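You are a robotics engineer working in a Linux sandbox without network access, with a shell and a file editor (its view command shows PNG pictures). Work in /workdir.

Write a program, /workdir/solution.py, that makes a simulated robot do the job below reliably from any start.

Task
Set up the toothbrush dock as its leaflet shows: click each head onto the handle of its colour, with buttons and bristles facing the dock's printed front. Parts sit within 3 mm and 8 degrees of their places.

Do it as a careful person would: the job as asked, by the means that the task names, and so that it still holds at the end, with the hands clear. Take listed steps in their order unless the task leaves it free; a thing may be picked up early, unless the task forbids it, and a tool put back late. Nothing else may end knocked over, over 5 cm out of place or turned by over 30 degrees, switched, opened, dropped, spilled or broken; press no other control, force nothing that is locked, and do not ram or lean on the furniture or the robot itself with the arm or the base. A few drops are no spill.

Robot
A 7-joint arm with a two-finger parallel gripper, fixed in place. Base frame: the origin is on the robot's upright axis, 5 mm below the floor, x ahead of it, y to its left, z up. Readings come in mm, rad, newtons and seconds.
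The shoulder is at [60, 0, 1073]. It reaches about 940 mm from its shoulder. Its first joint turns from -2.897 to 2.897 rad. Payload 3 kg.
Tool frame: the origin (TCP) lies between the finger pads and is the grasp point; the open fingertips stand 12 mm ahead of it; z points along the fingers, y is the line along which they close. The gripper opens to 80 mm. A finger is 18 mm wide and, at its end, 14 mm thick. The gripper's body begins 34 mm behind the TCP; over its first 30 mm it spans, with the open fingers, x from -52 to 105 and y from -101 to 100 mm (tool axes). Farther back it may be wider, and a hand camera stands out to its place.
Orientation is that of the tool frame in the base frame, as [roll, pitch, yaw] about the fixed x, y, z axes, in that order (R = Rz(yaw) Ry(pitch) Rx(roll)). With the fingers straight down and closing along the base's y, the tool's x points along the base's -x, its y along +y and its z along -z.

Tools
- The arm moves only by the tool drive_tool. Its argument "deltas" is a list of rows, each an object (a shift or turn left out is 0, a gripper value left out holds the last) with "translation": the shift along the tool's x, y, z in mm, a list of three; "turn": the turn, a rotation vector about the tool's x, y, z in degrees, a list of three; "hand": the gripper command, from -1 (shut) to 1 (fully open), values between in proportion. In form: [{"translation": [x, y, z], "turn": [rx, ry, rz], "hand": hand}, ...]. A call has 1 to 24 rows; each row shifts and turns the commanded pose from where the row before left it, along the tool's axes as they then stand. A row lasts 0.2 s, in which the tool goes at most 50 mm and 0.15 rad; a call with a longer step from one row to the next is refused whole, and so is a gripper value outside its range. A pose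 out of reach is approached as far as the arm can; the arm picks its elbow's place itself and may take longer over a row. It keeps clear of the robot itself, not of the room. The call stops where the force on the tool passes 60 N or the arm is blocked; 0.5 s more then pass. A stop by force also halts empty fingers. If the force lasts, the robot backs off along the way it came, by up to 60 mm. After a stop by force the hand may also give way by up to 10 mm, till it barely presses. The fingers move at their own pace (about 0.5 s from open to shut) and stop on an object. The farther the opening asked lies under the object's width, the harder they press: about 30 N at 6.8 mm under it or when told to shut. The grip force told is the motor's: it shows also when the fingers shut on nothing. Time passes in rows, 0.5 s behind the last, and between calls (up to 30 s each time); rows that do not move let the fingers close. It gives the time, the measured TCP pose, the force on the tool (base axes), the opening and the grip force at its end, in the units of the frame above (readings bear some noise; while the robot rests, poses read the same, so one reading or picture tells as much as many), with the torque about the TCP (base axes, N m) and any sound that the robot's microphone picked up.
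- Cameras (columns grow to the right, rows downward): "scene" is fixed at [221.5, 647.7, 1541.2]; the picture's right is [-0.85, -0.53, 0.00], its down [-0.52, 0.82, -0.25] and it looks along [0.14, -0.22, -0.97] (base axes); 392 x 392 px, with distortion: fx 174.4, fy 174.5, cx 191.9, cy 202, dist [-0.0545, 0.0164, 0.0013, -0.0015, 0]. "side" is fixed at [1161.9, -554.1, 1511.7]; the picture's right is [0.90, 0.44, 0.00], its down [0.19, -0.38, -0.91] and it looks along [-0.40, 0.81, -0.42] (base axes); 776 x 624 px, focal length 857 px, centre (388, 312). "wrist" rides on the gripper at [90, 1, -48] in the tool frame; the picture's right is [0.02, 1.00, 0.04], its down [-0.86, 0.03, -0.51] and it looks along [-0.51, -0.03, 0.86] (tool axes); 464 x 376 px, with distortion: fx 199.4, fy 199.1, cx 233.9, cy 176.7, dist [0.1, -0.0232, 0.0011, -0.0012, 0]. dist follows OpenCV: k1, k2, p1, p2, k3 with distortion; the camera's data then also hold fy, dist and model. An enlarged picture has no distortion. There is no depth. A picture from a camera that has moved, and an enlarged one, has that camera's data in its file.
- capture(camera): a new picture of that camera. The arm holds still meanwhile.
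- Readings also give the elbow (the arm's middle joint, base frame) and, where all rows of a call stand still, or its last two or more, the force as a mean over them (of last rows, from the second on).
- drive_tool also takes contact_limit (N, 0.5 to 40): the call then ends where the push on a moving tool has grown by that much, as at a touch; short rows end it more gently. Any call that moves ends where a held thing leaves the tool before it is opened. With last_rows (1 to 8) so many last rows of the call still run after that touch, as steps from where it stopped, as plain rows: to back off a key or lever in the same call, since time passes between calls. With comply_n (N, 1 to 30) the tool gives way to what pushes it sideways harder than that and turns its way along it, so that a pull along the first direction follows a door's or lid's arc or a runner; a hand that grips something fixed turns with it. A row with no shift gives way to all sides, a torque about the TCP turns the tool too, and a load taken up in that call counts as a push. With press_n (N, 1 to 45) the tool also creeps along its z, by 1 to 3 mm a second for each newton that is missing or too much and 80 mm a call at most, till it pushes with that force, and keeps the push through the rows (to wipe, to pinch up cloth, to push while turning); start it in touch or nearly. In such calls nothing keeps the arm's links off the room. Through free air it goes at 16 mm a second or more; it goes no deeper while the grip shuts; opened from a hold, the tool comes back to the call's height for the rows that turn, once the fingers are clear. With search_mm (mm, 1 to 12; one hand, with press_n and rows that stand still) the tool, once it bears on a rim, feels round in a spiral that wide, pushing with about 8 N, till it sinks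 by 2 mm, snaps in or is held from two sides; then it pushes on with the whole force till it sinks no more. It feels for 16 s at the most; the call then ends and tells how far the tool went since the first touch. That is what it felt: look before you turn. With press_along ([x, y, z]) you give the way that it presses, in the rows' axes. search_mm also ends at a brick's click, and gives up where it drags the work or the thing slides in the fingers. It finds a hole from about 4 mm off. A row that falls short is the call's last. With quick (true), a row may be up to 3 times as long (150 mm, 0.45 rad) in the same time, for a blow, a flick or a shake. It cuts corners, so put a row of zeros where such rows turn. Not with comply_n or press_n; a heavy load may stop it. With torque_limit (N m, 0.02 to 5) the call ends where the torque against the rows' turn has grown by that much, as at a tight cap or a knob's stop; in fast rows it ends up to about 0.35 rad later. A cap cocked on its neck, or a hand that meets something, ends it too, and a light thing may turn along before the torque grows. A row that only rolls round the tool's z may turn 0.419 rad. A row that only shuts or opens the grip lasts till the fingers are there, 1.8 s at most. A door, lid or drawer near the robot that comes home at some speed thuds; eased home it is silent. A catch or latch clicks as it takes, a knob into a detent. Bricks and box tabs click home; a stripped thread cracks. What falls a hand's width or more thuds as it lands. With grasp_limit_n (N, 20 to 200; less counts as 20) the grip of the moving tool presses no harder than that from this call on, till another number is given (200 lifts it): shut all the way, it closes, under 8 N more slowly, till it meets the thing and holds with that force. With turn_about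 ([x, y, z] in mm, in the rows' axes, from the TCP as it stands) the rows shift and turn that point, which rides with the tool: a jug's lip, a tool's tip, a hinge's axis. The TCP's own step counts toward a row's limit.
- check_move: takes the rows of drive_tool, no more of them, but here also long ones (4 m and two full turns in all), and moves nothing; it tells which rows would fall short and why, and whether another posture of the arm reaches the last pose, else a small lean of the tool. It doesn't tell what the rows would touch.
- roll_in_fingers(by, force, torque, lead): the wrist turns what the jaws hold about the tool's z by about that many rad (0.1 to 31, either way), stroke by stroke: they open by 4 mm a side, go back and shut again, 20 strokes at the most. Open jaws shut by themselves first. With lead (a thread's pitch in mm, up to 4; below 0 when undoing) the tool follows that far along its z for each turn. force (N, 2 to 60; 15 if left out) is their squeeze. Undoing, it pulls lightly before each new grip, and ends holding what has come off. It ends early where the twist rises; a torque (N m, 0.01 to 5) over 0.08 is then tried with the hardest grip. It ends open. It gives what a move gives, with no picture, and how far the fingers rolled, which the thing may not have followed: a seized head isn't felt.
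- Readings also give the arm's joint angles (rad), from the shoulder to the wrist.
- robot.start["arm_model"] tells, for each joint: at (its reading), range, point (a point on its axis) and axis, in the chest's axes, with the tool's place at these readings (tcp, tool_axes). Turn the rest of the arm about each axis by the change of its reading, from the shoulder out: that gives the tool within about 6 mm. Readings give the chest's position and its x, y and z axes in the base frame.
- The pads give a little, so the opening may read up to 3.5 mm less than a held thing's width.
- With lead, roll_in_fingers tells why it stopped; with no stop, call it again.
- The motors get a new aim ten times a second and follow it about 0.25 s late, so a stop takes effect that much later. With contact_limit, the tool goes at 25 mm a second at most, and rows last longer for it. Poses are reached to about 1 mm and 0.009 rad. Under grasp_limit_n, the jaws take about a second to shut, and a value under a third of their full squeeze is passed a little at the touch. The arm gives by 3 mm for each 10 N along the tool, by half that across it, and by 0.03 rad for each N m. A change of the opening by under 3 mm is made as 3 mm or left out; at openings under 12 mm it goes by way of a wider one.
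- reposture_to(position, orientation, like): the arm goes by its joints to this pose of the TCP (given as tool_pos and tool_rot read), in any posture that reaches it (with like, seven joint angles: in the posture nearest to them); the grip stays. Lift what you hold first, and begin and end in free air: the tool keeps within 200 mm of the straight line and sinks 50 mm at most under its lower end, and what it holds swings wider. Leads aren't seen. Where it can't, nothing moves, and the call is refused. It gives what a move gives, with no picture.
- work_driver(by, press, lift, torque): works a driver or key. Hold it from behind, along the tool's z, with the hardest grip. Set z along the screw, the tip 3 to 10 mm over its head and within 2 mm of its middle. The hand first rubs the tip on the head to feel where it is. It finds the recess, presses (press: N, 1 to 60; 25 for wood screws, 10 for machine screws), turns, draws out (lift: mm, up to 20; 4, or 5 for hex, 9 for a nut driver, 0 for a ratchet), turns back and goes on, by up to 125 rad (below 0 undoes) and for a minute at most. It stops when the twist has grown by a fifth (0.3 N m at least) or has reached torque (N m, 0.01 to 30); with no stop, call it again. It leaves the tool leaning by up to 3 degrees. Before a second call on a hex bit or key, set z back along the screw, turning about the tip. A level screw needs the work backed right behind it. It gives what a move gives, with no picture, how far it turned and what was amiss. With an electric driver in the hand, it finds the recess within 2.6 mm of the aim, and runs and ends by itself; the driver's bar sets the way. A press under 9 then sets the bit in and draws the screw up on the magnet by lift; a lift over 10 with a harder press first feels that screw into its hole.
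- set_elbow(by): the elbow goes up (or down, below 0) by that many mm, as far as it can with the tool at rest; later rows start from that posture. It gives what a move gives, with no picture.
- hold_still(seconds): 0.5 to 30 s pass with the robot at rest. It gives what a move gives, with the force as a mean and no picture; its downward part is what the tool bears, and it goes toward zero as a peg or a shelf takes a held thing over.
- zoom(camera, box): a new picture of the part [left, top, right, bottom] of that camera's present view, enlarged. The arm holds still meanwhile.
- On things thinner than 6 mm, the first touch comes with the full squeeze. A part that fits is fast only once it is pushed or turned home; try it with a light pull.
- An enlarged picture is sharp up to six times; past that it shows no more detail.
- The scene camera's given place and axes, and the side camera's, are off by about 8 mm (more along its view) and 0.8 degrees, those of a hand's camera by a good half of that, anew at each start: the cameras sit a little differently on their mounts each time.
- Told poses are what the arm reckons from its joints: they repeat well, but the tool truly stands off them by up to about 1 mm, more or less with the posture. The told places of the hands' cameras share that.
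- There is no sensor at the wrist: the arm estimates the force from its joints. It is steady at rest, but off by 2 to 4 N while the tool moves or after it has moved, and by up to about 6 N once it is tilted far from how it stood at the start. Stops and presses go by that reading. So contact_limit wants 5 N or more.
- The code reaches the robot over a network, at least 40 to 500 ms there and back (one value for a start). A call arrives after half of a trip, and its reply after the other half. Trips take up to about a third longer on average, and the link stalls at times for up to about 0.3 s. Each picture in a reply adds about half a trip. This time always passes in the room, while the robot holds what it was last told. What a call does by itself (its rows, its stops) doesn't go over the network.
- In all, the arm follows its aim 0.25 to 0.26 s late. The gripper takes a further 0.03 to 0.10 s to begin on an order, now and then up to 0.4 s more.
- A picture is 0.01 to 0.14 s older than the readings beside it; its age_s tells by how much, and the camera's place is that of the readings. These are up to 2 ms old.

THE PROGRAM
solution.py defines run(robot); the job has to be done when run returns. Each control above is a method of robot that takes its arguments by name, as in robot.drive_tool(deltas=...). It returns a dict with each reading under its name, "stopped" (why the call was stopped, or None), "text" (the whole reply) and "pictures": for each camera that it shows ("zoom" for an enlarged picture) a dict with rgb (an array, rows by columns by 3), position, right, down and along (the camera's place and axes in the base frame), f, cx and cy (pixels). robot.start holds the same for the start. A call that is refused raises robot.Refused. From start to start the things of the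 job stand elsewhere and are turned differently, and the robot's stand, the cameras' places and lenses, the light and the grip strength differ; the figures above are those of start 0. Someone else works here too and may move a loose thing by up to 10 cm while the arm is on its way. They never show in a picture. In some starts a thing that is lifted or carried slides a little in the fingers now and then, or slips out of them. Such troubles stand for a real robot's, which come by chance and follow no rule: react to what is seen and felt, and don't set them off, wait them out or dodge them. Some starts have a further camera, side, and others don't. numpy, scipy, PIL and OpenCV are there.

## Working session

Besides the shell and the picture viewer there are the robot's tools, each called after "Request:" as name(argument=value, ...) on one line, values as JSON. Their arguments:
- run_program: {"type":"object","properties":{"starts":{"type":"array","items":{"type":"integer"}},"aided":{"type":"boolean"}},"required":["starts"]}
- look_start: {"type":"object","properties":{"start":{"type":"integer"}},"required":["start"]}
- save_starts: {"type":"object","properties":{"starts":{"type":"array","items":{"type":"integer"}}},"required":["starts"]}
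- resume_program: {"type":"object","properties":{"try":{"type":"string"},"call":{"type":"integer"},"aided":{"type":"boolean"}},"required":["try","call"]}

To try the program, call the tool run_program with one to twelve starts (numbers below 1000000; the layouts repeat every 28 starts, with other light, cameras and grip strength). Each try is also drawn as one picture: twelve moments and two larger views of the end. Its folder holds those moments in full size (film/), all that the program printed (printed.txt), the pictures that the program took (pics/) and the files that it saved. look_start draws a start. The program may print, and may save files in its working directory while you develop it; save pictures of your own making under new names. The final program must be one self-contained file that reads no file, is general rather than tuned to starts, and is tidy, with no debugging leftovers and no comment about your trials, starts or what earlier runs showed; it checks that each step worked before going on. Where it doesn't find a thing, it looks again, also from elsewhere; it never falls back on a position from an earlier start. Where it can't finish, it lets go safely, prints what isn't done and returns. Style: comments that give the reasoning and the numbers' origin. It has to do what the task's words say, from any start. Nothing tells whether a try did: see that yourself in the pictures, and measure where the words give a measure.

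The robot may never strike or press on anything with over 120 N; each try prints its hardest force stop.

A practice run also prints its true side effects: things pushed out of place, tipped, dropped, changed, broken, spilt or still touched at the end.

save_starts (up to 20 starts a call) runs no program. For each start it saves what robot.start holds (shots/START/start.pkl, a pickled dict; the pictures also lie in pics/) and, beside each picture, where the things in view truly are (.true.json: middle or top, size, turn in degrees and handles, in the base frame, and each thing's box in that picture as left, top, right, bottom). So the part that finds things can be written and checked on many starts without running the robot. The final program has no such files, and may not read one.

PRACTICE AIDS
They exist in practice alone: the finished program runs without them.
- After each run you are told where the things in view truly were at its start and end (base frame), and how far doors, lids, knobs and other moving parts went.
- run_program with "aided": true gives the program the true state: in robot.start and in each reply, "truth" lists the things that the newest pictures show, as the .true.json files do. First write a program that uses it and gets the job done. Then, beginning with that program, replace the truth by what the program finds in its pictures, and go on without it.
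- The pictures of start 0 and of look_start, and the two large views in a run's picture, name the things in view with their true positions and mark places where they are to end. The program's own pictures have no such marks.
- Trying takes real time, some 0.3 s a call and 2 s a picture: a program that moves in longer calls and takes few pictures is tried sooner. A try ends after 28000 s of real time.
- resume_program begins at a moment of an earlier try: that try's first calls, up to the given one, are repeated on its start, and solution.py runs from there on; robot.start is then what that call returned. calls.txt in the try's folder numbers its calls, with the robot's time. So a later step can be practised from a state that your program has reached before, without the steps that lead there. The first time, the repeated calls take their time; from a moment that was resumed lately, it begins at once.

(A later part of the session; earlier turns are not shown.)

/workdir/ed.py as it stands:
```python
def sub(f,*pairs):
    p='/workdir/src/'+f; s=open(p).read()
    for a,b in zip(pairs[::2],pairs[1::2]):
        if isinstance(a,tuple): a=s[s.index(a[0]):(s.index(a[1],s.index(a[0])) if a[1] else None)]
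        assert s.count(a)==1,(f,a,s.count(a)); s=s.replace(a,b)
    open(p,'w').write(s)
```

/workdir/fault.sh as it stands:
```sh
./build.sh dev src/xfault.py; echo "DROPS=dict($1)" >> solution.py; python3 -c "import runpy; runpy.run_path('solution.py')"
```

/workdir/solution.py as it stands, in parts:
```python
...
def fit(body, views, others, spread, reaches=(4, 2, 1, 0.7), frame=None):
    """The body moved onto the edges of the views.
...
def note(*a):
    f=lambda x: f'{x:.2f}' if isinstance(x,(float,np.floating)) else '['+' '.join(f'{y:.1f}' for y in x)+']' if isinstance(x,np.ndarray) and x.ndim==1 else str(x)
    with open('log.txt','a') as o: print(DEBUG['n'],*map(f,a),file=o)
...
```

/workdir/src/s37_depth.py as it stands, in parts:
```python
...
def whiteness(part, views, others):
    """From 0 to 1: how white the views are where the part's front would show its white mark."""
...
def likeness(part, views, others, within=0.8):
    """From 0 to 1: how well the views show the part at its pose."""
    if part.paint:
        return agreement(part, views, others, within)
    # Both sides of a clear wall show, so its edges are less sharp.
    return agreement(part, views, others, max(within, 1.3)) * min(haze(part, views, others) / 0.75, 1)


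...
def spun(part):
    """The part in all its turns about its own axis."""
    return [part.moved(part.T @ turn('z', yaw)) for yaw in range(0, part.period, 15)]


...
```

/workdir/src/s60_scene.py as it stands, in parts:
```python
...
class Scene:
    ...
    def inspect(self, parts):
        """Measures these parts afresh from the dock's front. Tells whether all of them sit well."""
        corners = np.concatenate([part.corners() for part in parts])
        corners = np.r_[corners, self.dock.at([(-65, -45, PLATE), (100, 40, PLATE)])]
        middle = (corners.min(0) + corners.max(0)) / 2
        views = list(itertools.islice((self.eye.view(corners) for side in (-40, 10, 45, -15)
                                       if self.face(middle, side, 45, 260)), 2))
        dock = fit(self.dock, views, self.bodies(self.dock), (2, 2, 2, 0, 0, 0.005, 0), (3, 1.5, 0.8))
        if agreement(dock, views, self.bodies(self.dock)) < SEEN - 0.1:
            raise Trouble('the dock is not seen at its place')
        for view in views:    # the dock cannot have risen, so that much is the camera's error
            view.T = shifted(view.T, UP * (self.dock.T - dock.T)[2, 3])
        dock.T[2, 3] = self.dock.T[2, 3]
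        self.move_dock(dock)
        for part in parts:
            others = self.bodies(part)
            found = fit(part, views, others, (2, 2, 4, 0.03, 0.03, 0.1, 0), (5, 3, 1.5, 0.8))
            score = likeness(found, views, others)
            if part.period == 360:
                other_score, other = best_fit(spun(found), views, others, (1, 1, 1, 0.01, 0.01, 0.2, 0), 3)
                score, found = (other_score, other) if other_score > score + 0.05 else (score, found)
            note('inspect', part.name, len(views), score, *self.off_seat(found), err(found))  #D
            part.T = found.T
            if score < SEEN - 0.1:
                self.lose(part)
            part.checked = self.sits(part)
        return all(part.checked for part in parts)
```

```bash
cd /workdir && cat src/s40_arm.py src/s45_eye.py src/s50_plan.py src/s55_parts.py
```

```text
# ----------------------------------------------------------------------------
# The arm
# ----------------------------------------------------------------------------

class Trouble(Exception):
    """A step did not work out; the message says how."""


def hand_pose(place, yaw, tilt=0.0):
    """Fingers down and the camera looking along `yaw`; tilt swings the fingers that way."""
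    return standing(place, yaw) @ turn('y', 180 - tilt)


def straight(A, B, step=25.0):
    """Poses from A (left out) to B, at most `step` mm and 0.14 rad apart."""
    change = untwist(inverse(A) @ B)
    count = int(max(norm(change[:3]) / step, norm(change[3:]) / 0.14)) + 1
    return [A @ twist(change * share) for share in np.linspace(0, 1, count + 1)[1:]]


class Arm:
    """Moves by absolute poses, and a model of what the arm can reach."""

    def __init__(self, robot):
        self.robot, self.reply = robot, robot.start
        self.aim = self.T    # rows add to the commanded pose, which differs a little from the told one
        self.held = self.grip = None    # the part in the fingers, and how they hold it
        self.load = []    # boxes round that part, in the tool's axes
        model = robot.start['arm_model']
        joints, axes = np.array(model['point']), np.array(model['axis'])
        self.shoulder = robot.start['chest position'] + joints[0]
        self.upper, self.fore = norm(joints[3] - joints[1]), norm(joints[4] - joints[3])
        self.crank = np.arccos(unit(joints[4] - joints[3]) @ axes[4])
        hand = model['tcp'] - joints[5]
        self.hand_length = hand @ axes[6]
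        self.hand_offset = norm(hand - self.hand_length * axes[6])
        self.roll_range = np.degrees(model['range'][6])

    @property
    def T(self):
        return pose(self.reply['tool_pos'], Rotation.from_euler('xyz', self.reply['tool_rot']).as_matrix())

    @property
    def width(self):
        return self.reply['width']

    @property
    def force(self):
        return np.array(self.reply.get('mean force', self.reply['force']))

    def heard(self, *sounds):
        return any(sound in line for line in self.reply['text'].splitlines() if 'heard' in line for sound in sounds)

    def hold(self, T):
        """Notes the hand's pose in the held part's frame, and the room that the part takes up."""
        part = self.held
        self.grip.T, part.T = T, self.T @ inverse(T)
        cloud = carry(inverse(T), part.shape.cloud[np.argsort(part.shape.cloud[:, 2])] * part.scale)
        self.load = [(piece.min(0), piece.max(0)) for piece in np.array_split(cloud, 4)]

    def forget_part(self):
        self.held, self.grip, self.load = None, None, []

    def bearing(self, place):
        return heading(place - self.shoulder)

    def wrist(self, T):
        """With the elbow up: the wrist's centre, the forearm's axis, and the way from there to the hand."""
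        z = T[:3, 2]
        root = T[:3, 3] - self.hand_length * z
        forearm = unit((root - self.shoulder) * [1, 1, 0])
        for _ in range(4):
            aside = unit(forearm - (forearm @ z) * z)
            centre = root - self.hand_offset * aside
            span = centre - self.shoulder
            length = norm(span)
            corner = (self.fore ** 2 + length ** 2 - self.upper ** 2) / (2 * self.fore * length)
            rise = np.arcsin(span[2] / length) - np.arccos(np.clip(corner, -1, 1)) - self.crank
            forearm = unit(span * [1, 1, 0]) * np.cos(rise) + UP * np.sin(rise)
        return centre, forearm, aside

    def roll(self, T):
        """The last joint's angle in degrees."""
        aside, middle = self.wrist(T)[2], self.roll_range.mean()
        return middle + wrap(np.degrees(np.arctan2(aside @ T[:3, 1], -aside @ T[:3, 0])) - middle)

    def slack(self, T):
        """By how many mm the arm could stretch farther."""
        return self.upper + self.fore - 4 - norm(self.wrist(T)[0] - self.shoulder)

    def spare(self, T):
        """Room to the nearest limit of stretch (mm) or of a wrist joint (degrees); under 0: none."""
        centre, forearm, _ = self.wrist(T)
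        z, level = T[:3, 2], unit(np.cross(UP, forearm))
        return min(self.slack(T),
                   # Nearer, the arm folds up and the elbow swings out behind.
                   (centre - self.shoulder) @ unit((T[:3, 3] - self.shoulder) * [1, 1, 0]) - 240,
                   np.degrees(np.arccos(forearm @ z)) - 15,    # a straight wrist is singular
                   140 - abs(heading([z @ np.cross(level, forearm), z @ level])),    # the forearm's twist
                   np.ptp(self.roll_range) / 2 - 10 - abs(self.roll(T) - self.roll_range.mean()))

    def between(self, A, B):
        """Poses from A (left out) to B, along which the last joint turns evenly, so within its range.

        If the wrist would straighten on the way, the hand comes upright in the middle."""
        ends = []
        for T in (A, B):
            axis = np.cross(-UP, T[:3, 2])
            ends.append(np.r_[T[:3, 3], unit(axis) * np.arctan2(norm(axis), -T[2, 2]), self.roll(T)])
        change = ends[1] - ends[0]
        count = int(max(norm(change[:3]) / 20, (norm(change[3:6]) + abs(np.radians(change[6]))) / 0.1)) + 1
        for righting in (0, 1):
            poses = []
            for share in np.linspace(0, 1, count + 1)[1:]:
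                state = ends[0] + share * change
                state[3:6] *= 1 - righting * np.sin(np.pi * share)
                T = twist(state[:6]) @ hand_pose((0, 0, 0), 0)
                poses.append(T @ turn('z', state[6] - self.roll(T)))
            if all(self.wrist(T)[1] @ T[:3, 2] < np.cos(np.radians(15)) for T in poses):
                break
        return poses

    def drive(self, poses, **options):
        """One row for each pose, or more if the step is too long. Tells whether all of them ran."""
        rows = []
        for goal in poses:
            for T in straight(self.aim, goal, 45):
                step = untwist(inverse(self.aim) @ T)
                rows.append({'translation': step[:3].tolist(), 'turn': np.degrees(step[3:]).tolist()})
                self.aim = T
        for first in range(0, len(rows), 24):
            self.reply = self.robot.drive_tool(deltas=rows[first:first + 24], **options)
            if self.held:
                self.hold(self.grip.T)
            if self.reply['stopped'] or 'out of reach' in self.reply['text']:
                self.aim = self.T
                return False
        return True

    def follow(self, poses, **options):
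        if not self.drive(poses, **options):
            raise Trouble(f"a move ended early ({self.reply['stopped'] or 'out of reach'})")

    def move(self, goal):
        return self.drive(self.between(self.aim, goal))

    def go(self, goal, step=25.0, **options):
        self.follow(straight(self.aim, goal, step), **options)

    def ease(self, goal, stages=4, **options):
        """A short move through free air, in stages that even out the reckoning of the aim.

        The joints come to rest up to 0.7 mm off at the tool, anew each time, so each stage's
        miss counts only by its share of the mean."""
        for k in range(stages):
            self.aim = self.aim @ twist(untwist(inverse(self.aim) @ self.T) / (k + 1))
            self.go(shifted(goal, UP * 1.3 * (stages - 1 - k)), step=10, **options)

    def wound_up(self):
        """Whether the first joint points far away from the hand.

        While the upper arm stands upright, the first and third joints can drift against each
        other without moving the hand. Later the first one then runs into its end."""
        return abs(np.degrees(self.reply['joint angles'][0]) - self.bearing(self.T[:3, 3])) > 75

    def unwind(self):
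        """Brings the arm into the upright plane through the hand, which has to be in free air."""
        like = np.multiply(self.robot.start['joint angles'], [0, 1, 0, 1, 0, 1, 0])
        like[0] = np.radians(self.bearing(self.T[:3, 3]))
        with contextlib.suppress(self.robot.Refused):    # the posture that it has may still do
            self.reply = self.robot.reposture_to(position=list(self.reply['tool_pos']),
                                                 orientation=list(self.reply['tool_rot']), like=like.tolist())
            self.aim = self.T
        note('unwind', like, np.array(self.reply['joint angles']), self.reply['text'][-200:].replace('\n', '|'))  #D

    def jaws(self, opening, **options):
        hand = float(np.clip(opening / 40 - 1, -1, 1))
        self.reply = self.robot.drive_tool(deltas=[{'hand': hand}, {}, {}], **options)


class Eye:
    """The hand camera."""

    def __init__(self, arm):
        self.arm, self.lens = arm, arm.robot.start['pictures']['wrist']
        self.seat = inverse(arm.T) @ View(self.lens).told
        self.size = np.array(self.lens['rgb'].shape[1::-1])
        self.mount = np.eye(4)    # from the told seat to the true one

    def view(self, points=None, border=4):
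        """An enlarged picture round these points, or the whole field without distortion."""
        arm, low, high = self.arm, np.zeros(2), self.size
        if points is not None:
            local = carry(inverse(arm.T @ self.seat @ self.mount), points)
            flat = np.clip(local[:, :2] / np.maximum(local[:, 2:], 1), -1.4, 1.4)
            bend = 1 + self.lens['dist'][0] * norm(flat) ** 2 + self.lens['dist'][1] * norm(flat) ** 4
            uv = flat * bend[:, None] * self.lens['f'] + [self.lens['cx'], self.lens['cy']]
            # Past six times there is no more detail.
            half = self.size / 2 * np.clip(np.max((np.ptp(uv, axis=0) + 2 * border) / self.size), 1 / 6, 1)
            middle = np.clip((uv.min(0) + uv.max(0)) / 2, half, self.size - half)
            low, high = np.maximum(middle - half, 0), np.minimum(middle + half, self.size)
        reply = arm.robot.zoom(camera='wrist', box=np.r_[low, high].tolist())
        fingers = [Body(FINGER, arm.T @ turn('z', side) @ pose((0, arm.width / 2, 0))) for side in (0, 180)]
        return View(reply['pictures']['zoom'], self.mount, fingers)

    def round_about(self, place, radius):
        """A picture that reaches this many mm to either side of a place."""
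        return self.view(place + np.outer((-radius, radius), self.arm.T[:3, 1]))

    def stance(self, place, yaw, slant, distance, room, steps=()):
        """A hand pose that sees `place` along `yaw`, about `slant` degrees off the upright.

        Where that is out of reach or not free, the hand leans, backs away or lets the place
        move off the picture's middle, as little as will do. None if nothing does. The
        same has to hold for each of the steps aside from that pose."""
        out = turn('z', self.arm.bearing(place))
        changes = itertools.product(range(-25, 45, 5), range(0, 20, 5), range(0, 200, 40))
        for outward, off, back in sorted(changes, key=lambda c: abs(c[0]) + c[1] + c[2] / 8):
            T = out @ turn('y', -outward) @ inverse(out) @ hand_pose((0, 0, 0), yaw, slant - 25)
            sight = (T @ turn('y', -25 - off))[:3, 2]    # the fingers show at 56 degrees
            T[:3, 3] = place - sight * (distance + back) - T[:3, :3] @ self.seat[:3, 3]
            poses = [T, *(T @ pose(step) for step in steps)]
            if min(map(self.arm.spare, poses)) > 3 and all(room.clearance(P, self.arm.width, self.arm.load) > 20 for P in poses):
                return T
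        return None


# ----------------------------------------------------------------------------
# Planning: how to hold a part, and which way to take it
# ----------------------------------------------------------------------------

# The hand as boxes (low and high corner) in the tool's axes: the underside, the body, the
# box at its back, the camera with its bracket, the flange. From the told spans and pictures.
HAND = np.array([[(-21, -101, -44), (21, 101, -34)], [(-32, -101, -150), (32, 101, -44)],
                 [(-52, -17, -85), (-30, 17, -39)], [(30, -18, -85), (112, 18, -39)],
                 [(-46, -46, -215), (46, 46, -100)]])
PADS = np.array([0.0, 0.0, 3.0])    # the pads' middle, from the TCP
TOUCH = 14.0    # N: well over the force reading's error, and harmless to any part
HOVER = 45.0    # this far over a grip the hand stops to look, and a part is out of any seat
REGRIP = 2.0    # the cost of a second grip; passing something at 10 mm costs as much


def fingers(opening):
    """Boxes of both fingers: the tip with its pad, the shank, the root."""
    one = np.array([[(-9, 0, -6), (9, 15, 12)], [(-10, 8, -12), (10, 19, -6)],
                    [(-10, 8, -18), (10, 23, -12)], [(-11, 8, -34), (11, 26.5, -18)]])
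    return np.r_[one + (0, opening / 2, 0), -(one + (0, opening / 2, 0)) * (1, 1, -1)]


def gap(boxes, points, most=25):
    """The least distance from points to boxes, counted up to `most`; under 0 for a point inside."""
    points = points[np.all((points > boxes.min((0, 1)) - most) & (points < boxes.max((0, 1)) + most), 1)]
    for a, b in boxes:
        over = abs(points - (a + b) / 2) - abs(b - a) / 2
        over = over[over.max(1) < most]
        most = np.min(norm(np.maximum(over, 0)) + np.minimum(over.max(1), 0), initial=most)
    return most


def lowest(boxes, T):
    """The height of each box's lowest corner."""
    return T[2, 3] + np.minimum(boxes[:, 0] * T[2, :3], boxes[:, 1] * T[2, :3]).sum(1)


@dataclasses.dataclass(eq=False)
class Grip:
    approach: np.ndarray  # the hand's pose in the part's frame as the fingers close
    T: np.ndarray         # the same, once the pads have turned the part square
    width: float          # of the part, between the pads
    opening: float        # to come in with
    cost: float
    rough: bool = False   # good enough to set the part down on the flat, but not to seat it

    @property
    def rights(self):
        """Whether the part can be stood up with it; the hand may hang a little over the dock's edge."""
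        return lowest(HAND, self.T).min() > -5 and lowest(fingers(self.opening), self.T).min() > 2


class Room:
    """What the hand has to keep clear of: the counter, known bodies and the clutter's points."""

    def __init__(self, arm, counter, bodies, clutter):
        self.arm, self.counter, self.clutter = arm, counter, clutter
        self.cloud = np.concatenate([body.cloud() for body in bodies])

    def clearance(self, T, opening, load=(), rough=0):
        """Free mm round the hand and the boxes of what it holds, counted up to 25.

        rough: the height allowed for flat things on the counter, which are not mapped."""
        boxes = np.array([*HAND, *fingers(opening), *load])
        lows = lowest(boxes, T)
        known, clutter = (points[(points[:, 2] > lows.min() - 25) & (abs(points[:, 0] - T[0, 3]) < 250)
                                 & (abs(points[:, 1] - T[1, 3]) < 250)] for points in (self.cloud, self.clutter))
        # The wrist's two joints make a lump of about 80 mm round their centre.
        unsure = min(gap(boxes, carry(inverse(T), clutter), 50),
                     np.min(norm(clutter - self.arm.wrist(T)[0]), initial=np.inf) - 80)
        return min(gap(boxes, carry(inverse(T), known)), unsure / 2,    # clutter is known less well
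                   (lows.min() - self.counter - rough) * 2, (lows[:len(HAND)].min() - self.counter - 8) / 2)

    def risk(self, T, opening, rise=HOVER):
        """The cost of bringing the hand straight down to T; infinite if it cannot be done."""
        spare = min(self.arm.spare(T), self.arm.spare(shifted(T, rise * UP)))
        clear = 25
        for height in (0, 20, 45, 80):
            if spare < 2 or clear < 2:
                return np.inf
            clear = min(clear, self.clearance(shifted(T, height * UP), opening))
        return 20 / clear + 10 / spare if clear >= 2 else np.inf

    def drawn_in(self, T, least=0):
        """T moved toward the robot by at least so many mm, and until it is within reach."""
        inward = unit((self.arm.shoulder - T[:3, 3]) * [1, 1, 0])
        pulls = (pull for pull in range(least, 300, 5) if self.arm.slack(shifted(T, inward * pull)) >= 0)
        return shifted(T, inward * next(pulls, least))

    def route(self, goal):
        """Poses that take the hand up, across and down to the goal, as low as is safe."""
        start, opening, load = self.arm.aim, self.arm.width, self.arm.load
        best = (np.inf, None)
        # Bowing toward the robot may take a part out over the floor, so that is the dearer way.
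        for cost, rise, bow in sorted((rise + bow * (2 if load else 1), rise, bow)
                                      for rise in range(0, 250, 20) for bow in (0, 50, 100)):
            if cost >= best[0]:
                break
            level = max(start[2, 3], goal[2, 3]) + rise
            one, other = (shifted(T, (level - T[2, 3]) * UP) for T in (start, goal))
            across = self.arm.between(one, other)
            poses = []
            for leg in (straight(start, one, 20), across, straight(other, goal, 20)):
                for k, T in enumerate(leg):
                    poses.append(self.drawn_in(T, min(bow, 20 * (k + 1), 20 * (len(leg) - 1 - k)) * (leg is across)))
                    # Straight up and down was checked when the grip was chosen.
                    if cost < best[0] and (leg is across or np.any(poses[-1] != T)):
                        cost += max(20 - self.clearance(poses[-1], opening, load, 25), 0) ** 3 / 10
                        cost += max(-self.arm.spare(poses[-1]), 0)
                poses.append(poses[-1])    # a pause, or the lagging arm would cut the corner
            best = min(best, (cost, poses), key=lambda way: way[0])
        return best[1]

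    def options(self, grips, places, rise=HOVER):
        """(cost, grip) of the grips that are free with the part at one of these places, best first."""
        costs = ((grip.cost + self.risk(T @ grip.approach, grip.opening, rise), grip) for T in places for grip in grips)
        return sorted((option for option in costs if option[0] < np.inf), key=lambda option: option[0])

    def best_move(self, options, places, rise=HOVER):
        best = (np.inf, None, None)
        for (cost, grip), T in itertools.product(options, places):
            if cost + 1 < best[0]:    # no risk is much under 1
                move = (cost + self.risk(T @ grip.T, grip.opening, rise), grip, T)
                best = min(best, move, key=lambda move: move[0])
        return best

    def regrip(self, taking, giving, rests, best=(np.inf, None, None)):
        """(cost, grip, rest) of a move to one of the rests from which one of the `giving` grips
        can take the part on, if that beats the best move so far."""
        for rest in rests if taking and giving else ():
            if best[0] < taking[0][0] + giving[0][0] + REGRIP + 2.5:
                break
            cost, grip, _ = self.best_move(taking[:12], [rest])
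            if cost + giving[0][0] + REGRIP < best[0]:
                cost += REGRIP + self.best_move(giving[:8], [rest])[0]
                best = min(best, (cost, grip, rest), key=lambda move: move[0])
        return best


@dataclasses.dataclass(eq=False)
class Part(Body):
    """A part of the set. Places and sizes are at scale 1; T is None while it is not found."""

    name: str
    shape: Shape
    paint: str
    seat: tuple              # its foot's place on the dock
    depth: float             # how far it goes into or onto that seat
    holds: list              # (hand yaws, the pads' middle, cost) in its own frame
    waists: list             # (hand yaws, height, cost): where to take it when it lies
    rests: list              # places on the dock where it stands safely, turned any way
    stand: Shape = None      # what it stands on or in on the tray
    period: int = 360        # the turn after which it looks the same
    squeeze: float = 200     # N; 200 is the full grip, 20 the lightest
    push: float = TOUCH      # N, the most that seating it may take
    rise: float = HOVER      # from how high it has to come straight down to its seat
    base: 'Part' = None      # the handle that it clicks onto
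    under: 'Part' = None     # the cover that will hide it
    T: np.ndarray = None
    scale: float = 1.0
    last: np.ndarray = None  # where its foot was when it went missing
    checked: bool = False    # seen in its seat since it was put there
    clicked: bool = False
    set_aside: bool = False  # moved once already to make room for another part

    def clears_hand(self, T):
        return gap(HAND, carry(inverse(T), self.shape.cloud * self.scale), 4) > 3

    def between_pads(self, T, reach=9):
        """How far along the closing line its surface lies, within reach of the pads' middle."""
        x, y, z = (carry(inverse(T), np.r_[self.shape.points, self.shape.cloud] * self.scale) - PADS).T
        return np.r_[0, y[(abs(x) < reach) & (abs(z) < reach)]]

    def girth(self, T):
        return np.ptp(self.between_pads(T))

    def slides(self, T, narrowing):
        """The slides down through the pads that would let the fingers close by so much, likeliest first.

        Where the part tapers, this tells a slide better than a picture does."""
        losses = self.girth(T) - np.array([self.girth(shifted(T, UP * slide)) for slide in range(45)])
        if losses[5] < 0.3 and narrowing < 2:    # on straight sides the pads have merely settled
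            narrowing = 0
        misses = abs(losses - narrowing)
        fitting = np.flatnonzero(misses < misses.min() + 0.3)
        return fitting[:22:3] if len(fitting) > 7 else np.array([misses.argmin()])

    def grips(self):
        """Grips from above, for the part as it stands."""
        grips = []
        for yaws, middle, cost in self.holds:
            for yaw, tilt in itertools.product(yaws, range(-60, 61, 10)):
                T = hand_pose(np.multiply(middle, self.scale), yaw, tilt) @ pose(-PADS)
                if self.clears_hand(T):
                    width = self.girth(T)
                    grips.append(Grip(T, T, width, width + 7, cost + (tilt / 25) ** 2))
        return grips

    def all_grips(self):
        tipped = lean(self.T)
        return (self.grips if tipped < 25 else []) + (self.rough_grips() if tipped > 8 else [])

    def pinch(self, T, cost, skew=0, roll=0):
        """The rough grip near T, with the fingertips just over what the part lies on.

        The closing pads will swing the part round by `skew` degrees and roll it by `roll`."""
        up = self.T[2, :3]
        T = shifted(T, up * max(self.cloud()[:, 2].min() + 2.3 - lowest(fingers(0), self.T @ T).min(), 0))
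        pads = pose(carry(T, PADS))
        approach, T = pads @ twist([0, 0, 0, *np.radians(skew) * up]) @ inverse(pads) @ T, turn('z', roll) @ T
        loose, tight = self.between_pads(approach, 13), self.between_pads(T)
        approach, T = (P @ pose((0, (y.min() + y.max()) / 2, 0)) for P, y in ((approach, loose), (T, tight)))
        return Grip(approach, T, np.ptp(tight), np.ptp(loose) + 7, cost + abs(skew) / 8 + abs(roll) / 15, rough=True)

    def rough_grips(self, skews=(0, -20, 20, -40, 40)):
        """Grips for the part as it lies or leans.

        Across it, the hand slants toward its foot, so that taking and standing it up share the
        quarter turn. End to end it can only be lifted out of a gap and laid down elsewhere."""
        grips = []
        for (yaws, height, cost), way, slant in itertools.product(self.waists, (1, -1), (-30, -15, 0, 17, 34)):
            yaw, tilt = heading(-way * self.T[2, :3]), way * (lean(self.T) - slant)
            roll = min((wrap(square - yaw) for square in yaws), key=abs)
            T = hand_pose(UP * height * self.scale, yaw, tilt) @ pose(-PADS)
            if abs(roll) < 50:
                grips += [self.pinch(T, cost + (tilt / 40) ** 2, skew, roll) for skew in skews]
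        for way, slant in itertools.product((90, -90), (0, -20, 20)) if lean(self.T) > 80 else ():
            T = hand_pose(self.middle(), heading(self.T[:3, 2]) + way, slant) @ pose(-PADS)
            grips.append(self.pinch(inverse(self.T) @ T, 8))
        ground = self.cloud()[:, 2].min()
        return [grip for grip in grips if lowest(HAND, self.T @ grip.approach).min() > ground + 2
                and grip.opening < 81 and self.clears_hand(grip.approach) and self.clears_hand(grip.T)]


def leaflet_steps():
    """The parts, grouped by the leaflet's steps 2 to 6; within a step their order is free."""
    faces, sides, all_round, any_way = (0, 180), (90, 270), range(0, 360, 15), range(360)
    plate = [(-112, 0, PLATE), (-17.5, -35, PLATE), (-62, -34, PLATE)]

    cover = Part('cover', COVER, None, (76, 24, PLATE), 8,
                 [(faces, (x, 0, 74), abs(x) / 15) for x in (0, -15, 15)] + [(sides, (0, 0, 74), 0.5)],
                 [(faces + sides, z, 0) for z in (50, 68)], [(-112, 0, 28), plate[1]], period=180, squeeze=25, push=35, rise=95)
    # A head is held by its disc; off the pads' middle, if a neighbour stands close.
    head = ([(faces, (x, -2.9, 59), abs(x) / 2) for x in (0, -4, 4)]
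            + [(sides, (0, y, 59), 1 + abs(y) / 2) for y in (0, -5, 5)],
            [(any_way, 9, 3), (any_way, 20, 1), (any_way, 44, 4), (sides, 59, 0), (faces, 59, 2)])
    spares = [Part(f'{side} yellow head', head_shape('yellow'), 'yellow', (x, 24, 28), 18, *head, plate, PEG,
                   push=25, under=cover) for side, x in (('right', 88), ('left', 64))]
    floss = Part('floss box', FLOSS, 'orange', (62, -33, PLATE), 10,
                 [(faces, (x, 0, 36), abs(x) / 10) for x in (0, -13, 13)] + [(sides, (0, 0, 37), 1)],
                 [(faces + sides, z, (33 - z) / 10) for z in (11, 22, 33)], plate, period=180, squeeze=35)
    tube = Part('toothpaste tube', TUBE, 'green', (128, -22, PLATE), 14,
                [(faces, (0, 0, 90), 0), (faces, (0, 0, 100), 2)],
                [(faces + sides, z, abs(z - 60) / 15) for z in (30, 45, 60, 75, 90)], plate, RING, period=180, squeeze=20)
    cup = Part('cup', CUP, 'blue', (-112, 0, PLATE), 8, [(all_round[::2], (0, 0, 64), 0)],
               [(any_way, 50, 0), (any_way, 62, 1)], plate[:2], period=45, squeeze=20)
    handles = [Part(f'{paint} handle', handle_shape(paint), paint, (x, 10, PLATE), 22,
                    # As low as the shaft lets the hand come, for higher up it tapers ever more.
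                    [(all_round, (0, 0, z), (z - 104) / 4) for z in (104, 107, 109, 111, 113)],
                    [(any_way, z, abs(z - 70) / 30) for z in (52, 70, 88)], [(x, 10, PLATE), *plate[1:]], RING,
                    rise=105)    # so high, its foot shows clear of the socket of its colour
               for paint, x in (('teal', -45), ('pink', 10))]
    heads = [Part(f'{handle.paint} head', head_shape(handle.paint), handle.paint, (*handle.seat[:2], PLATE + 122),
                  22, *head, plate[1:], PEG, push=46, base=handle) for handle in handles]
    return [spares, [cover], [tube, floss, cup], handles, heads]
```

```bash
cd /workdir && cat src/s37_depth.py
```

```text
def relief(views, nearest=130, farthest=900):
    """Points in space for the edges and print of the first view, by matching the others to it.

    The views are sidesteps in several directions, so repeated print cannot match falsely
    in all of them. Plain surfaces give no points, but their borders do."""
    first, size = views[0], tuple(map(int, views[0].size))
    details = [view.rgb - cv2.GaussianBlur(view.rgb, (0, 0), 3) for view in views]
    baseline = max(norm(view.eye - first.eye) for view in views)
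    nearness = np.arange(1 / farthest, 1 / nearest, 1 / (first.f * baseline))    # a pixel a step
    cost = np.zeros((len(nearness), size[1], size[0]), np.float32)
    for view, detail in zip(views[1:], details[1:]):
        T = inverse(view.T) @ first.T
        for layer, near in zip(cost, nearness):
            H = view.matrix @ (T[:3, :3] + near * np.outer(T[:3, 3], UP)) @ np.linalg.inv(first.matrix)
            warped = cv2.warpPerspective(detail, H, size, flags=cv2.INTER_LINEAR | cv2.WARP_INVERSE_MAP)
            layer += cv2.blur(cv2.transform(cv2.absdiff(warped, details[0]), np.ones((1, 3))), (5, 5))
    best, least = cost.argmin(0), cost.min(0)
    cost[abs(np.arange(len(cost), dtype=np.int16)[:, None, None] - np.int16(best)) <= 4] = np.inf
    sure = (least < 0.7 * cost.min(0)) & (best > 0) & (best < len(cost) - 1)
    steps = cv2.filterSpeckles(np.int16(np.where(sure, best, -9)), -9, 40, 1)[0]
    v, u = np.nonzero(steps > 0)
    points = carry(first.T, np.c_[(np.c_[u, v] - first.centre) / first.f, np.ones(len(u))]
                   / nearness[steps[v, u], None])
    shared = sum(view.shows(points, []).astype(int) for view in views[1:]) >= len(views) - 2
    return points[shared], first.rgb[v[shared], u[shared]]


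def within(cloud, place, radius):
    """The points, with their colours, that lie this near a place as seen from above."""
    near = norm(cloud[0][:, :2] - place[:2]) < radius
    return cloud[0][near], cloud[1][near]


def apart(points, bodies, distance):
    """Which points lie at least this far from all the bodies."""
    cloud = np.concatenate([np.zeros((0, 3)), *(body.cloud() for body in bodies)])
    return cKDTree(cloud).query(points, distance_upper_bound=distance)[0] > distance


def crowds(points, radius, count):
    """The places, seen from above, where most points lie within about this radius."""
    points, places = thinned(points, 3), []
    while len(points) > 8 and len(places) < count:
        tree = cKDTree(points[:, :2])
        place = points[np.argmax(tree.query_ball_point(points[:, :2], radius, return_length=True)), :2]
        for _ in range(3):
            near = norm(points[:, :2] - place) <= 1.3 * radius
            place = points[near, :2].mean(0)
        places.append(place)
        points = points[~near]
    return places


def whiteness(part, views, others):
    """From 0 to 1: how white the views are where the part's front would show its white mark."""
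    marks = part.at(part.shape.front)
    values = [0.1] * max(len(marks), 1)    # a hidden front is likelier than one of plain plastic
    for view in views:
        uv = view.project(marks[view.shows(marks, [part, *others], 2)])[0]
        if len(uv):
            rgb = sample(view.rgb, uv[None])
            values.extend((np.minimum(rgb.min(2) / view.white, 1) * np.maximum(1 - tint(rgb, part.paint), 0))[0])
    return np.mean(values)


def haze(part, views, others):
    """The share of a clear part's surface that looks pale and even, as frosted plastic does."""
    points, values = part.cloud()[::9], [0]
    for view in views:
        uv = view.project(points[view.shows(points, others)])[0]
        if len(uv):
            rgb = sample(view.rgb, uv + np.array([(-1, 0), (1, 0), (0, -1), (0, 1)])[:, None])
            values.extend(pale(rgb[0]) & (rgb[0].max(1) > 0.45 * view.white) & (norm(np.ptp(rgb, axis=0)) < 18))
    return np.mean(values)


def likeness(part, views, others, within=0.8):
    """From 0 to 1: how well the views show the part at its pose."""
    if part.paint:
        return agreement(part, views, others, within)
    # Both sides of a clear wall show, so its edges are less sharp.
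    return agreement(part, views, others, max(within, 1.3)) * min(haze(part, views, others) / 0.75, 1)


def best_fit(trials, views, others, spread, reach, frame=None, score=likeness, count=4):
    """(score, part) of the best fit that begins at one of the likeliest trials.

    By likeness, the white mark has a say in which is best, as it alone may tell the front."""
    def merit(trial, within=0.8):
        return score(trial, views, others, within) * (0.9 + whiteness(trial, views, others) if score is likeness else 1)

    trials = sorted(trials, key=lambda trial: -merit(trial, reach / 2))
    reaches = np.geomspace(reach, 0.7, 3 + int(reach / 3))
    best = max((fit(trial, views, others, spread, reaches, frame) for trial in trials[:count]), key=merit)
    return score(best, views, others), best


def spun(part):
    """The part in all its turns about its own axis."""
    return [part.moved(part.T @ turn('z', yaw)) for yaw in range(0, part.period, 15)]


def climb(part, variants, views, others, spread):
    """(likeness, part) by fits from variants of the best match so far, since parallel edges make false peaks."""
    best = (0.0, part)
    while True:
        found = best_fit(variants(best[1]), views, others, spread, 5, pose(best[1].middle()), count=6)
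        if not max(best[0] + 0.02, 0.3) < found[0] < SURE + 0.05:
            return found if found[0] > best[0] - 0.05 else best
        best = found


def find_near(part, views, others):
    """(likeness, part) for an upright part that stands within about 25 mm, turned any way."""
    def variants(part):
        shifts = itertools.product(range(-12, 13, 6), repeat=2)
        trials = [trial for shift in shifts for trial in spun(part.moved(shifted(part.T, (*shift, 0))))]
        return sorted(trials, key=lambda trial: -agreement(trial, views[:1], others, 3))[:40]

    if part.period == 180:
        return climb(part, variants, views, others, (5, 5, 2, 0, 0, 0.2, 0))
    centred = fit(part, views, others, (8, 8, 2, 0, 0, 0, 0), (12, 8, 5))    # being round, its turn can wait
    return best_fit(spun(centred), views, others, (5, 5, 2, 0, 0, 0.2, 0), 5)


def suiting(part, cloud, others):
    """The cloud's points that have the part's colour and belong to nothing known."""
    points, colours = cloud
    if part.paint:
        return points[(tint(colours[None], part.paint)[0] > 1) & apart(points, others, 5)]
    return points[pale(colours) & apart(points, others, 13)]    # a thing's depth spreads to the ground round it


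def find_standing(part, cloud, views, others, dock):
    """(likeness, part) for the upright place that suits the part best."""
    points = suiting(part, cloud, others)
    radius, height = part.shape.high[0] * part.scale, part.shape.high[2]
    rise = (dock.own(points)[:, 2] - floor_at(dock.own(points))) / height
    low, high = (0.2, 1.4) if part.paint else (0.88, 1.15)    # of the clear cover, the top shows best
    best = (0.0, None) if part.T is None else best_fit(spun(part), views, others, (3, 3, 2, 0, 0, 0.2, 0), 4)
    for place in crowds(points[(rise > low) & (rise < high)], radius, 7):
        if best[0] > SURE:
            break
        foot = dock.own((*place, 0))
        foot[2] = floor_at(foot)
        best = max(best, find_near(part.moved(pose(dock.at(foot))), views, others), key=lambda found: found[0])
    return best


def find_fallen(part, cloud, views, others, dock):
    """(likeness, part) for the pose, lying or leaning, that suits the part best."""
    points, loose = suiting(part, cloud, others), (6, 6, 6, 0.2, 0.2, 0.2, 0)
    rise = dock.own(points)[:, 2] - floor_at(dock.own(points))
    points = points[(rise > (-30 if part.paint else 19)) & (rise < 110)]
    heights = part.shape.points[part.shape.paint == (part.paint or 'clear'), 2] * part.scale
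    centre = pose(UP * (heights.min() + heights.max()) / 2)

    def variants(part):
        """The outline says little about its roll, and about which end of a box is the top."""
        turns = [part.moved(part.T @ centre @ turn('y', flip) @ inverse(centre)) for flip in range(0, 360, 90)]
        shifts = itertools.product((0, -7, 7), (0, -7, 7), (0, -8, 8, -16, 16))
        return sum(map(spun, turns), [part.moved(part.T @ pose(shift)) for shift in shifts])

    best = (0.0, None)
    for place in crowds(points, np.ptp(heights) / 2, 5):
        crowd = points[norm(points[:, :2] - place) < 0.65 * np.ptp(heights)]
        middle = np.percentile(crowd, (5, 95), axis=0).mean(0)
        trials = [part.moved(pose(middle) @ turn('zyz', angles) @ inverse(centre)) for angles in
                  itertools.product((0, 90) if part.period == 180 else [0], (0, 25, 50, 70, 90, 110), range(0, 360, 15))]
        if not part.paint:    # its points all lie on its upper edges
            top = np.percentile(crowd[:, 2], 85)
            trials = [trial.moved(shifted(trial.T, UP * (top - trial.corners()[:, 2].max()))) for trial in trials]
        found = best_fit(trials, views, others, loose, 10, pose(middle), agreement if part.paint else likeness, 8)[1]
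        best = max(best, climb(found, variants, views, others, loose), key=lambda found: found[0])
        if best[0] > SURE:
            break
    return best


def toppled(cover, origin):
    """The cover with its open end, which hardly shows, where it most likely is: a falling
    cover lands on that end and topples over it."""
    other = cover.moved(cover.T @ pose(UP * cover.shape.high[2] * cover.scale) @ turn('y', 180))
    return min(cover, other, key=lambda way: norm((way.T[:3, 3] - origin)[:2]) + way.T[2, 3])


def grip_score(part, views, others, within=0.8):
    """Agreement, with a say for the few edges across either end: only they tell slide and swing."""
    shape, score = part.shape, agreement(part, views, others, within)
    top = shape.points[:, 2] > 0.7 * shape.high[2]
    for end in (top, ~top):
        met, total = tally(part, views, others, within, end & (abs(shape.along[:, 2]) < 0.7))
        score += 0.5 * (met - 0.6 * total) / (total + 8)    # an end that is hidden says nothing
    return score


def find_held(part, view, others, tool, slides, wobbly):
    """The part as it sits in the fingers, from where it is expected.

    One view hardly tells a slide from a swing round the pads. A part that hangs under them
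    has no cause to swing, so a swing has to fit the picture much better to be believed."""
    pads = standing(carry(tool, PADS), heading(tool[:3, 1]) - 90)
    view = copy.copy(view)
    view.benefit = 0 if wobbly else 0.45    # broad sides, seen at a glancing angle, mirror what is behind
    best = (-1.0, part)
    for swings, drops, reach, gain, enough in (([0], [0], 1, 0, 1.25), ([0], [0], 3, 0, 1.1), ([0], slides, 3, 0.12, 0.7),
                                               (range(-24, 25, 4), slides, 3, 0.35, 0)):
        free = wobbly or len(swings) > 1
        spread = (0.7, 0.7, 1.2 if len(slides) > 1 else 0.4, 0.05 * free, 0.06 * free, 0.02, 0)
        trials = [part.moved(pads @ turn('xy', angles) @ pose(-drop * UP) @ inverse(pads) @ part.T)
                  for *angles, drop in itertools.product((-2.5, 0, 2.5) if free else [0], swings, drops)]
        score, found = best_fit(trials, [view], others, spread, reach, pads, grip_score)
        best = max(best, (score - gain, found), key=lambda found: found[0])
        if best[0] > enough:
            break
    return best[1]
```

```bash
cd /workdir && python3 - <<'E'
exec(open('ed.py').read())
sub('s37_depth.py',
('def best_fit(','def spun('),
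'''def merit(part, views, others, within=0.8):
    """Likeness, with a say for the white mark, which alone may tell the front."""
    return likeness(part, views, others, within) * (0.9 + whiteness(part, views, others))


def best_fit(trials, views, others, spread, reach, frame=None, score=likeness, count=4):
    """(score, part) of the best fit that begins at one of the likeliest trials."""
    rank = merit if score is likeness else score
    trials = sorted(trials, key=lambda trial: -rank(trial, views, others, reach / 2))
    reaches = np.geomspace(reach, 0.7, 3 + int(reach / 3))
    best = max((fit(trial, views, others, spread, reaches, frame) for trial in trials[:count]),
               key=lambda found: rank(found, views, others))
    return score(best, views, others), best


''')
sub('s60_scene.py',
('            score = likeness(found, views, others)\n            if part.period == 360:',"            note('inspect'"),
'''            if part.period == 360:
                turned = best_fit(spun(found), views, others, (1, 1, 1, 0.01, 0.01, 0.2, 0), 3)[1]
                if merit(turned, views, others) > merit(found, views, others) + 0.05:
                    found = turned
            score = likeness(found, views, others)
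''')
E
bash fault.sh "head=1,cover=3,tube=1,box=1,cup=1,handle=1"; tail -1 solution.py
```

```text
1983 solution.py
DROPS=dict(head=1,cover=3,tube=1,box=1,cup=1,handle=1)
```

Request:
run_program(starts=[29,32], aided=true)

```text
start 29: the program ran to its end; ended at 2823 s after 1263 calls; force stops 0; side effects: dock head teal on the floor; dock head pink on the floor; dock floss on the floor; dock cover was dropped, not set down; picture: runs/025_start29/film.png
truly, at the start (base frame, mm): toothbrush dock middle [475.0, 424.0, 837.0], turned -13.0 degrees; teal toothbrush handle middle [198.0, 689.0, 889.0], turned 141.0 degrees; pink toothbrush handle middle [142.0, 716.0, 889.0], turned -113.0 degrees; yellow brush head middle [79.0, 610.0, 851.0], turned -169.0 degrees; yellow brush head middle [208.0, 545.0, 851.0], turned -100.0 degrees; clear brush cover middle [250.0, 640.0, 859.0], turned -163.0 degrees; floss box middle [250.0, 535.0, 840.0], turned -69.0 degrees; toothpaste tube middle [297.0, 532.0, 873.0], turned -161.0 degrees; rinse cup middle [322.0, 607.0, 854.0], turned 73.0 degrees; teal brush head middle [157.0, 564.0, 851.0], turned -74.0 degrees; pink brush head middle [150.0, 614.0, 851.0], turned 33.0 degrees; toothbrush tray middle [215.0, 625.0, 824.0], turned -26.0 degrees; tumbler middle [430.0, 710.0, 861.0], turned -31.0 degrees; printer power key middle [579.0, 626.0, 858.0], slid to -0.0 (shut 0.0, open 2.0); next name key middle [607.0, 606.0, 858.0], slid to -0.0 (shut 0.0, open 2.0); print key middle [634.0, 586.0, 858.0], slid to -0.0 (shut 0.0, open 2.0)
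truly, at the end (base frame, mm): toothbrush dock middle [475.0, 424.0, 837.0], turned -13.0 degrees; teal toothbrush handle middle [433.0, 444.0, 905.0], turned -9.0 degrees; pink toothbrush handle middle [450.0, 414.0, 905.0], turned 126.0 degrees; yellow brush head middle [565.0, 426.0, 875.0], turned -14.0 degrees; yellow brush head middle [504.0, 340.0, 622.0], turned -28.0 degrees; clear brush cover middle [553.0, 430.0, 874.0], turned -13.0 degrees; floss box middle [181.0, 219.0, 2.0], turned 163.0 degrees; toothpaste tube middle [594.0, 373.0, 889.0], turned -13.0 degrees; rinse cup middle [175.0, 110.0, 72.0], turned 111.0 degrees; teal brush head middle [-105.0, 333.0, 1.0], turned -146.0 degrees; pink brush head middle [-255.0, 473.0, 0.0], turned 81.0 degrees; print key middle [634.0, 586.0, 858.0], slid to -0.0 (shut 0.0, open 2.0); next name key middle [607.0, 606.0, 858.0], slid to -0.0 (shut 0.0, open 2.0); printer power key middle [579.0, 626.0, 858.0], slid to -0.0 (shut 0.0, open 2.0); label printer middle [654.0, 641.0, 836.0], turned -36.0 degrees
truly, parts that move: printer power key slides from 0 (shut) to 2 (open) mm: -0 at the start, -0 to -0 on the way, -0 at the end; next name key slides from 0 (shut) to 2 (open) mm: -0 at the start, -0 to -0 on the way, -0 at the end; print key slides from 0 (shut) to 2 (open) mm: -0 at the start, -0 to -0 on the way, -0 at the end; left drawer slides from 0 (shut) to 340 (open) mm: 50.5 at the start, 50.5 to 50.5 on the way, 50.5 at the end; scale tare button slides from 0 (shut) to 2 (open) mm: -0 at the start, -0 to -0 on the way, -0 at the end; tape cover turns from 0 (shut) to 115 (open) degrees: -0 at the start, -0 to -0 on the way, -0 at the end; soap dispenser pump slides from 0 (shut) to 13 (open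) mm: -0 at the start, -0 to -0 on the way, -0 at the end; thermometer key slides from 0 (shut) to 1 (open) mm: -0 at the start, -0 to -0 on the way, -0 at the end
Not done: the right yellow head has not been seen in its place.
Not done: the left yellow head has not been seen in its place.
Not done: the floss box has not been seen in its place.
Not done: the cup has not been seen in its place.
Not done: the pink handle has not been seen in its place.
Not done: the teal head has not been seen in its place.
Not done: the pink head has not been seen in its place.

start 32: the program ran to its end; ended at 4618 s after 2071 calls; force stops 0; side effects: dock floss on the floor; picture: runs/025_start32/film.png
truly, at the start (base frame, mm): toothbrush dock middle [682.0, 355.0, 851.0], turned -48.0 degrees; teal toothbrush handle middle [390.0, 670.0, 906.0], turned -55.0 degrees; pink toothbrush handle middle [343.0, 715.0, 906.0], turned -109.0 degrees; yellow brush head middle [344.0, 545.0, 866.0], turned -107.0 degrees; yellow brush head middle [303.0, 594.0, 866.0], turned 8.0 degrees; clear brush cover middle [428.0, 604.0, 874.0], turned 5.0 degrees; floss box middle [392.0, 500.0, 854.0], turned -113.0 degrees; toothpaste tube middle [438.0, 481.0, 889.0], turned -2.0 degrees; rinse cup middle [493.0, 544.0, 869.0], turned 47.0 degrees; teal brush head middle [270.0, 635.0, 866.0], turned 153.0 degrees; pink brush head middle [319.0, 567.0, 866.0], turned -80.0 degrees
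truly, at the end (base frame, mm): toothbrush dock middle [682.0, 355.0, 851.0], turned -48.0 degrees; teal toothbrush handle middle [658.0, 397.0, 923.0], turned -46.0 degrees; pink toothbrush handle middle [697.0, 354.0, 923.0], turned -49.0 degrees; yellow brush head middle [764.0, 304.0, 891.0], turned 78.0 degrees; yellow brush head middle [644.0, 345.0, 882.0], turned 161.0 degrees; clear brush cover middle [755.0, 313.0, 891.0], turned 133.0 degrees; floss box middle [516.0, 9.0, 15.0], turned 40.0 degrees; toothpaste tube middle [603.0, 438.0, 906.0], turned 45.0 degrees; rinse cup middle [573.0, 632.0, 854.0], turned 156.0 degrees; teal brush head middle [393.0, 670.0, 839.0], turned -133.0 degrees; pink brush head middle [321.0, 592.0, 839.0], turned -146.0 degrees; print key middle [796.0, 455.0, 871.0], slid to -0.0 (shut 0.0, open 2.0); next name key middle [782.0, 487.0, 871.0], slid to -0.0 (shut 0.0, open 2.0); printer power key middle [769.0, 518.0, 871.0], slid to -0.0 (shut 0.0, open 2.0); label printer middle [841.0, 492.0, 849.0], turned -67.0 degrees; tape cover middle [874.0, 525.0, 871.0], turned to -0.0 degrees (shut 0.0, open 115.0)
truly, parts that move: print key slides from 0 (shut) to 2 (open) mm: -0 at the start, -0 to -0 on the way, -0 at the end; next name key slides from 0 (shut) to 2 (open) mm: -0 at the start, -0 to -0 on the way, -0 at the end; printer power key slides from 0 (shut) to 2 (open) mm: -0 at the start, -0 to -0 on the way, -0 at the end; left drawer slides from 0 (shut) to 340 (open) mm: 0 at the start, 0 to 0 on the way, 0 at the end; tape cover turns from 0 (shut) to 115 (open) degrees: -0 at the start, -0 to -0 on the way, -0 at the end; scale tare button slides from 0 (shut) to 2 (open) mm: -0 at the start, -0 to -0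 on the way, -0 at the end; thermometer key slides from 0 (shut) to 2 (open) mm: -0 at the start, -0 to -0 on the way, -0 at the end; soap dispenser pump slides from 0 (shut) to 13 (open) mm: -0 at the start, -0 to -0 on the way, -0 at the end
Not done: the right yellow head has not been seen in its place.
Not done: the left yellow head has not been seen in its place.
Not done: the toothpaste tube has not been seen in its place.
Not done: the floss box has not been seen in its place.
Not done: the cup has not been seen in its place.
Not done: the teal head has not been seen in its place.
Not done: the pink head has not been seen in its place.
```

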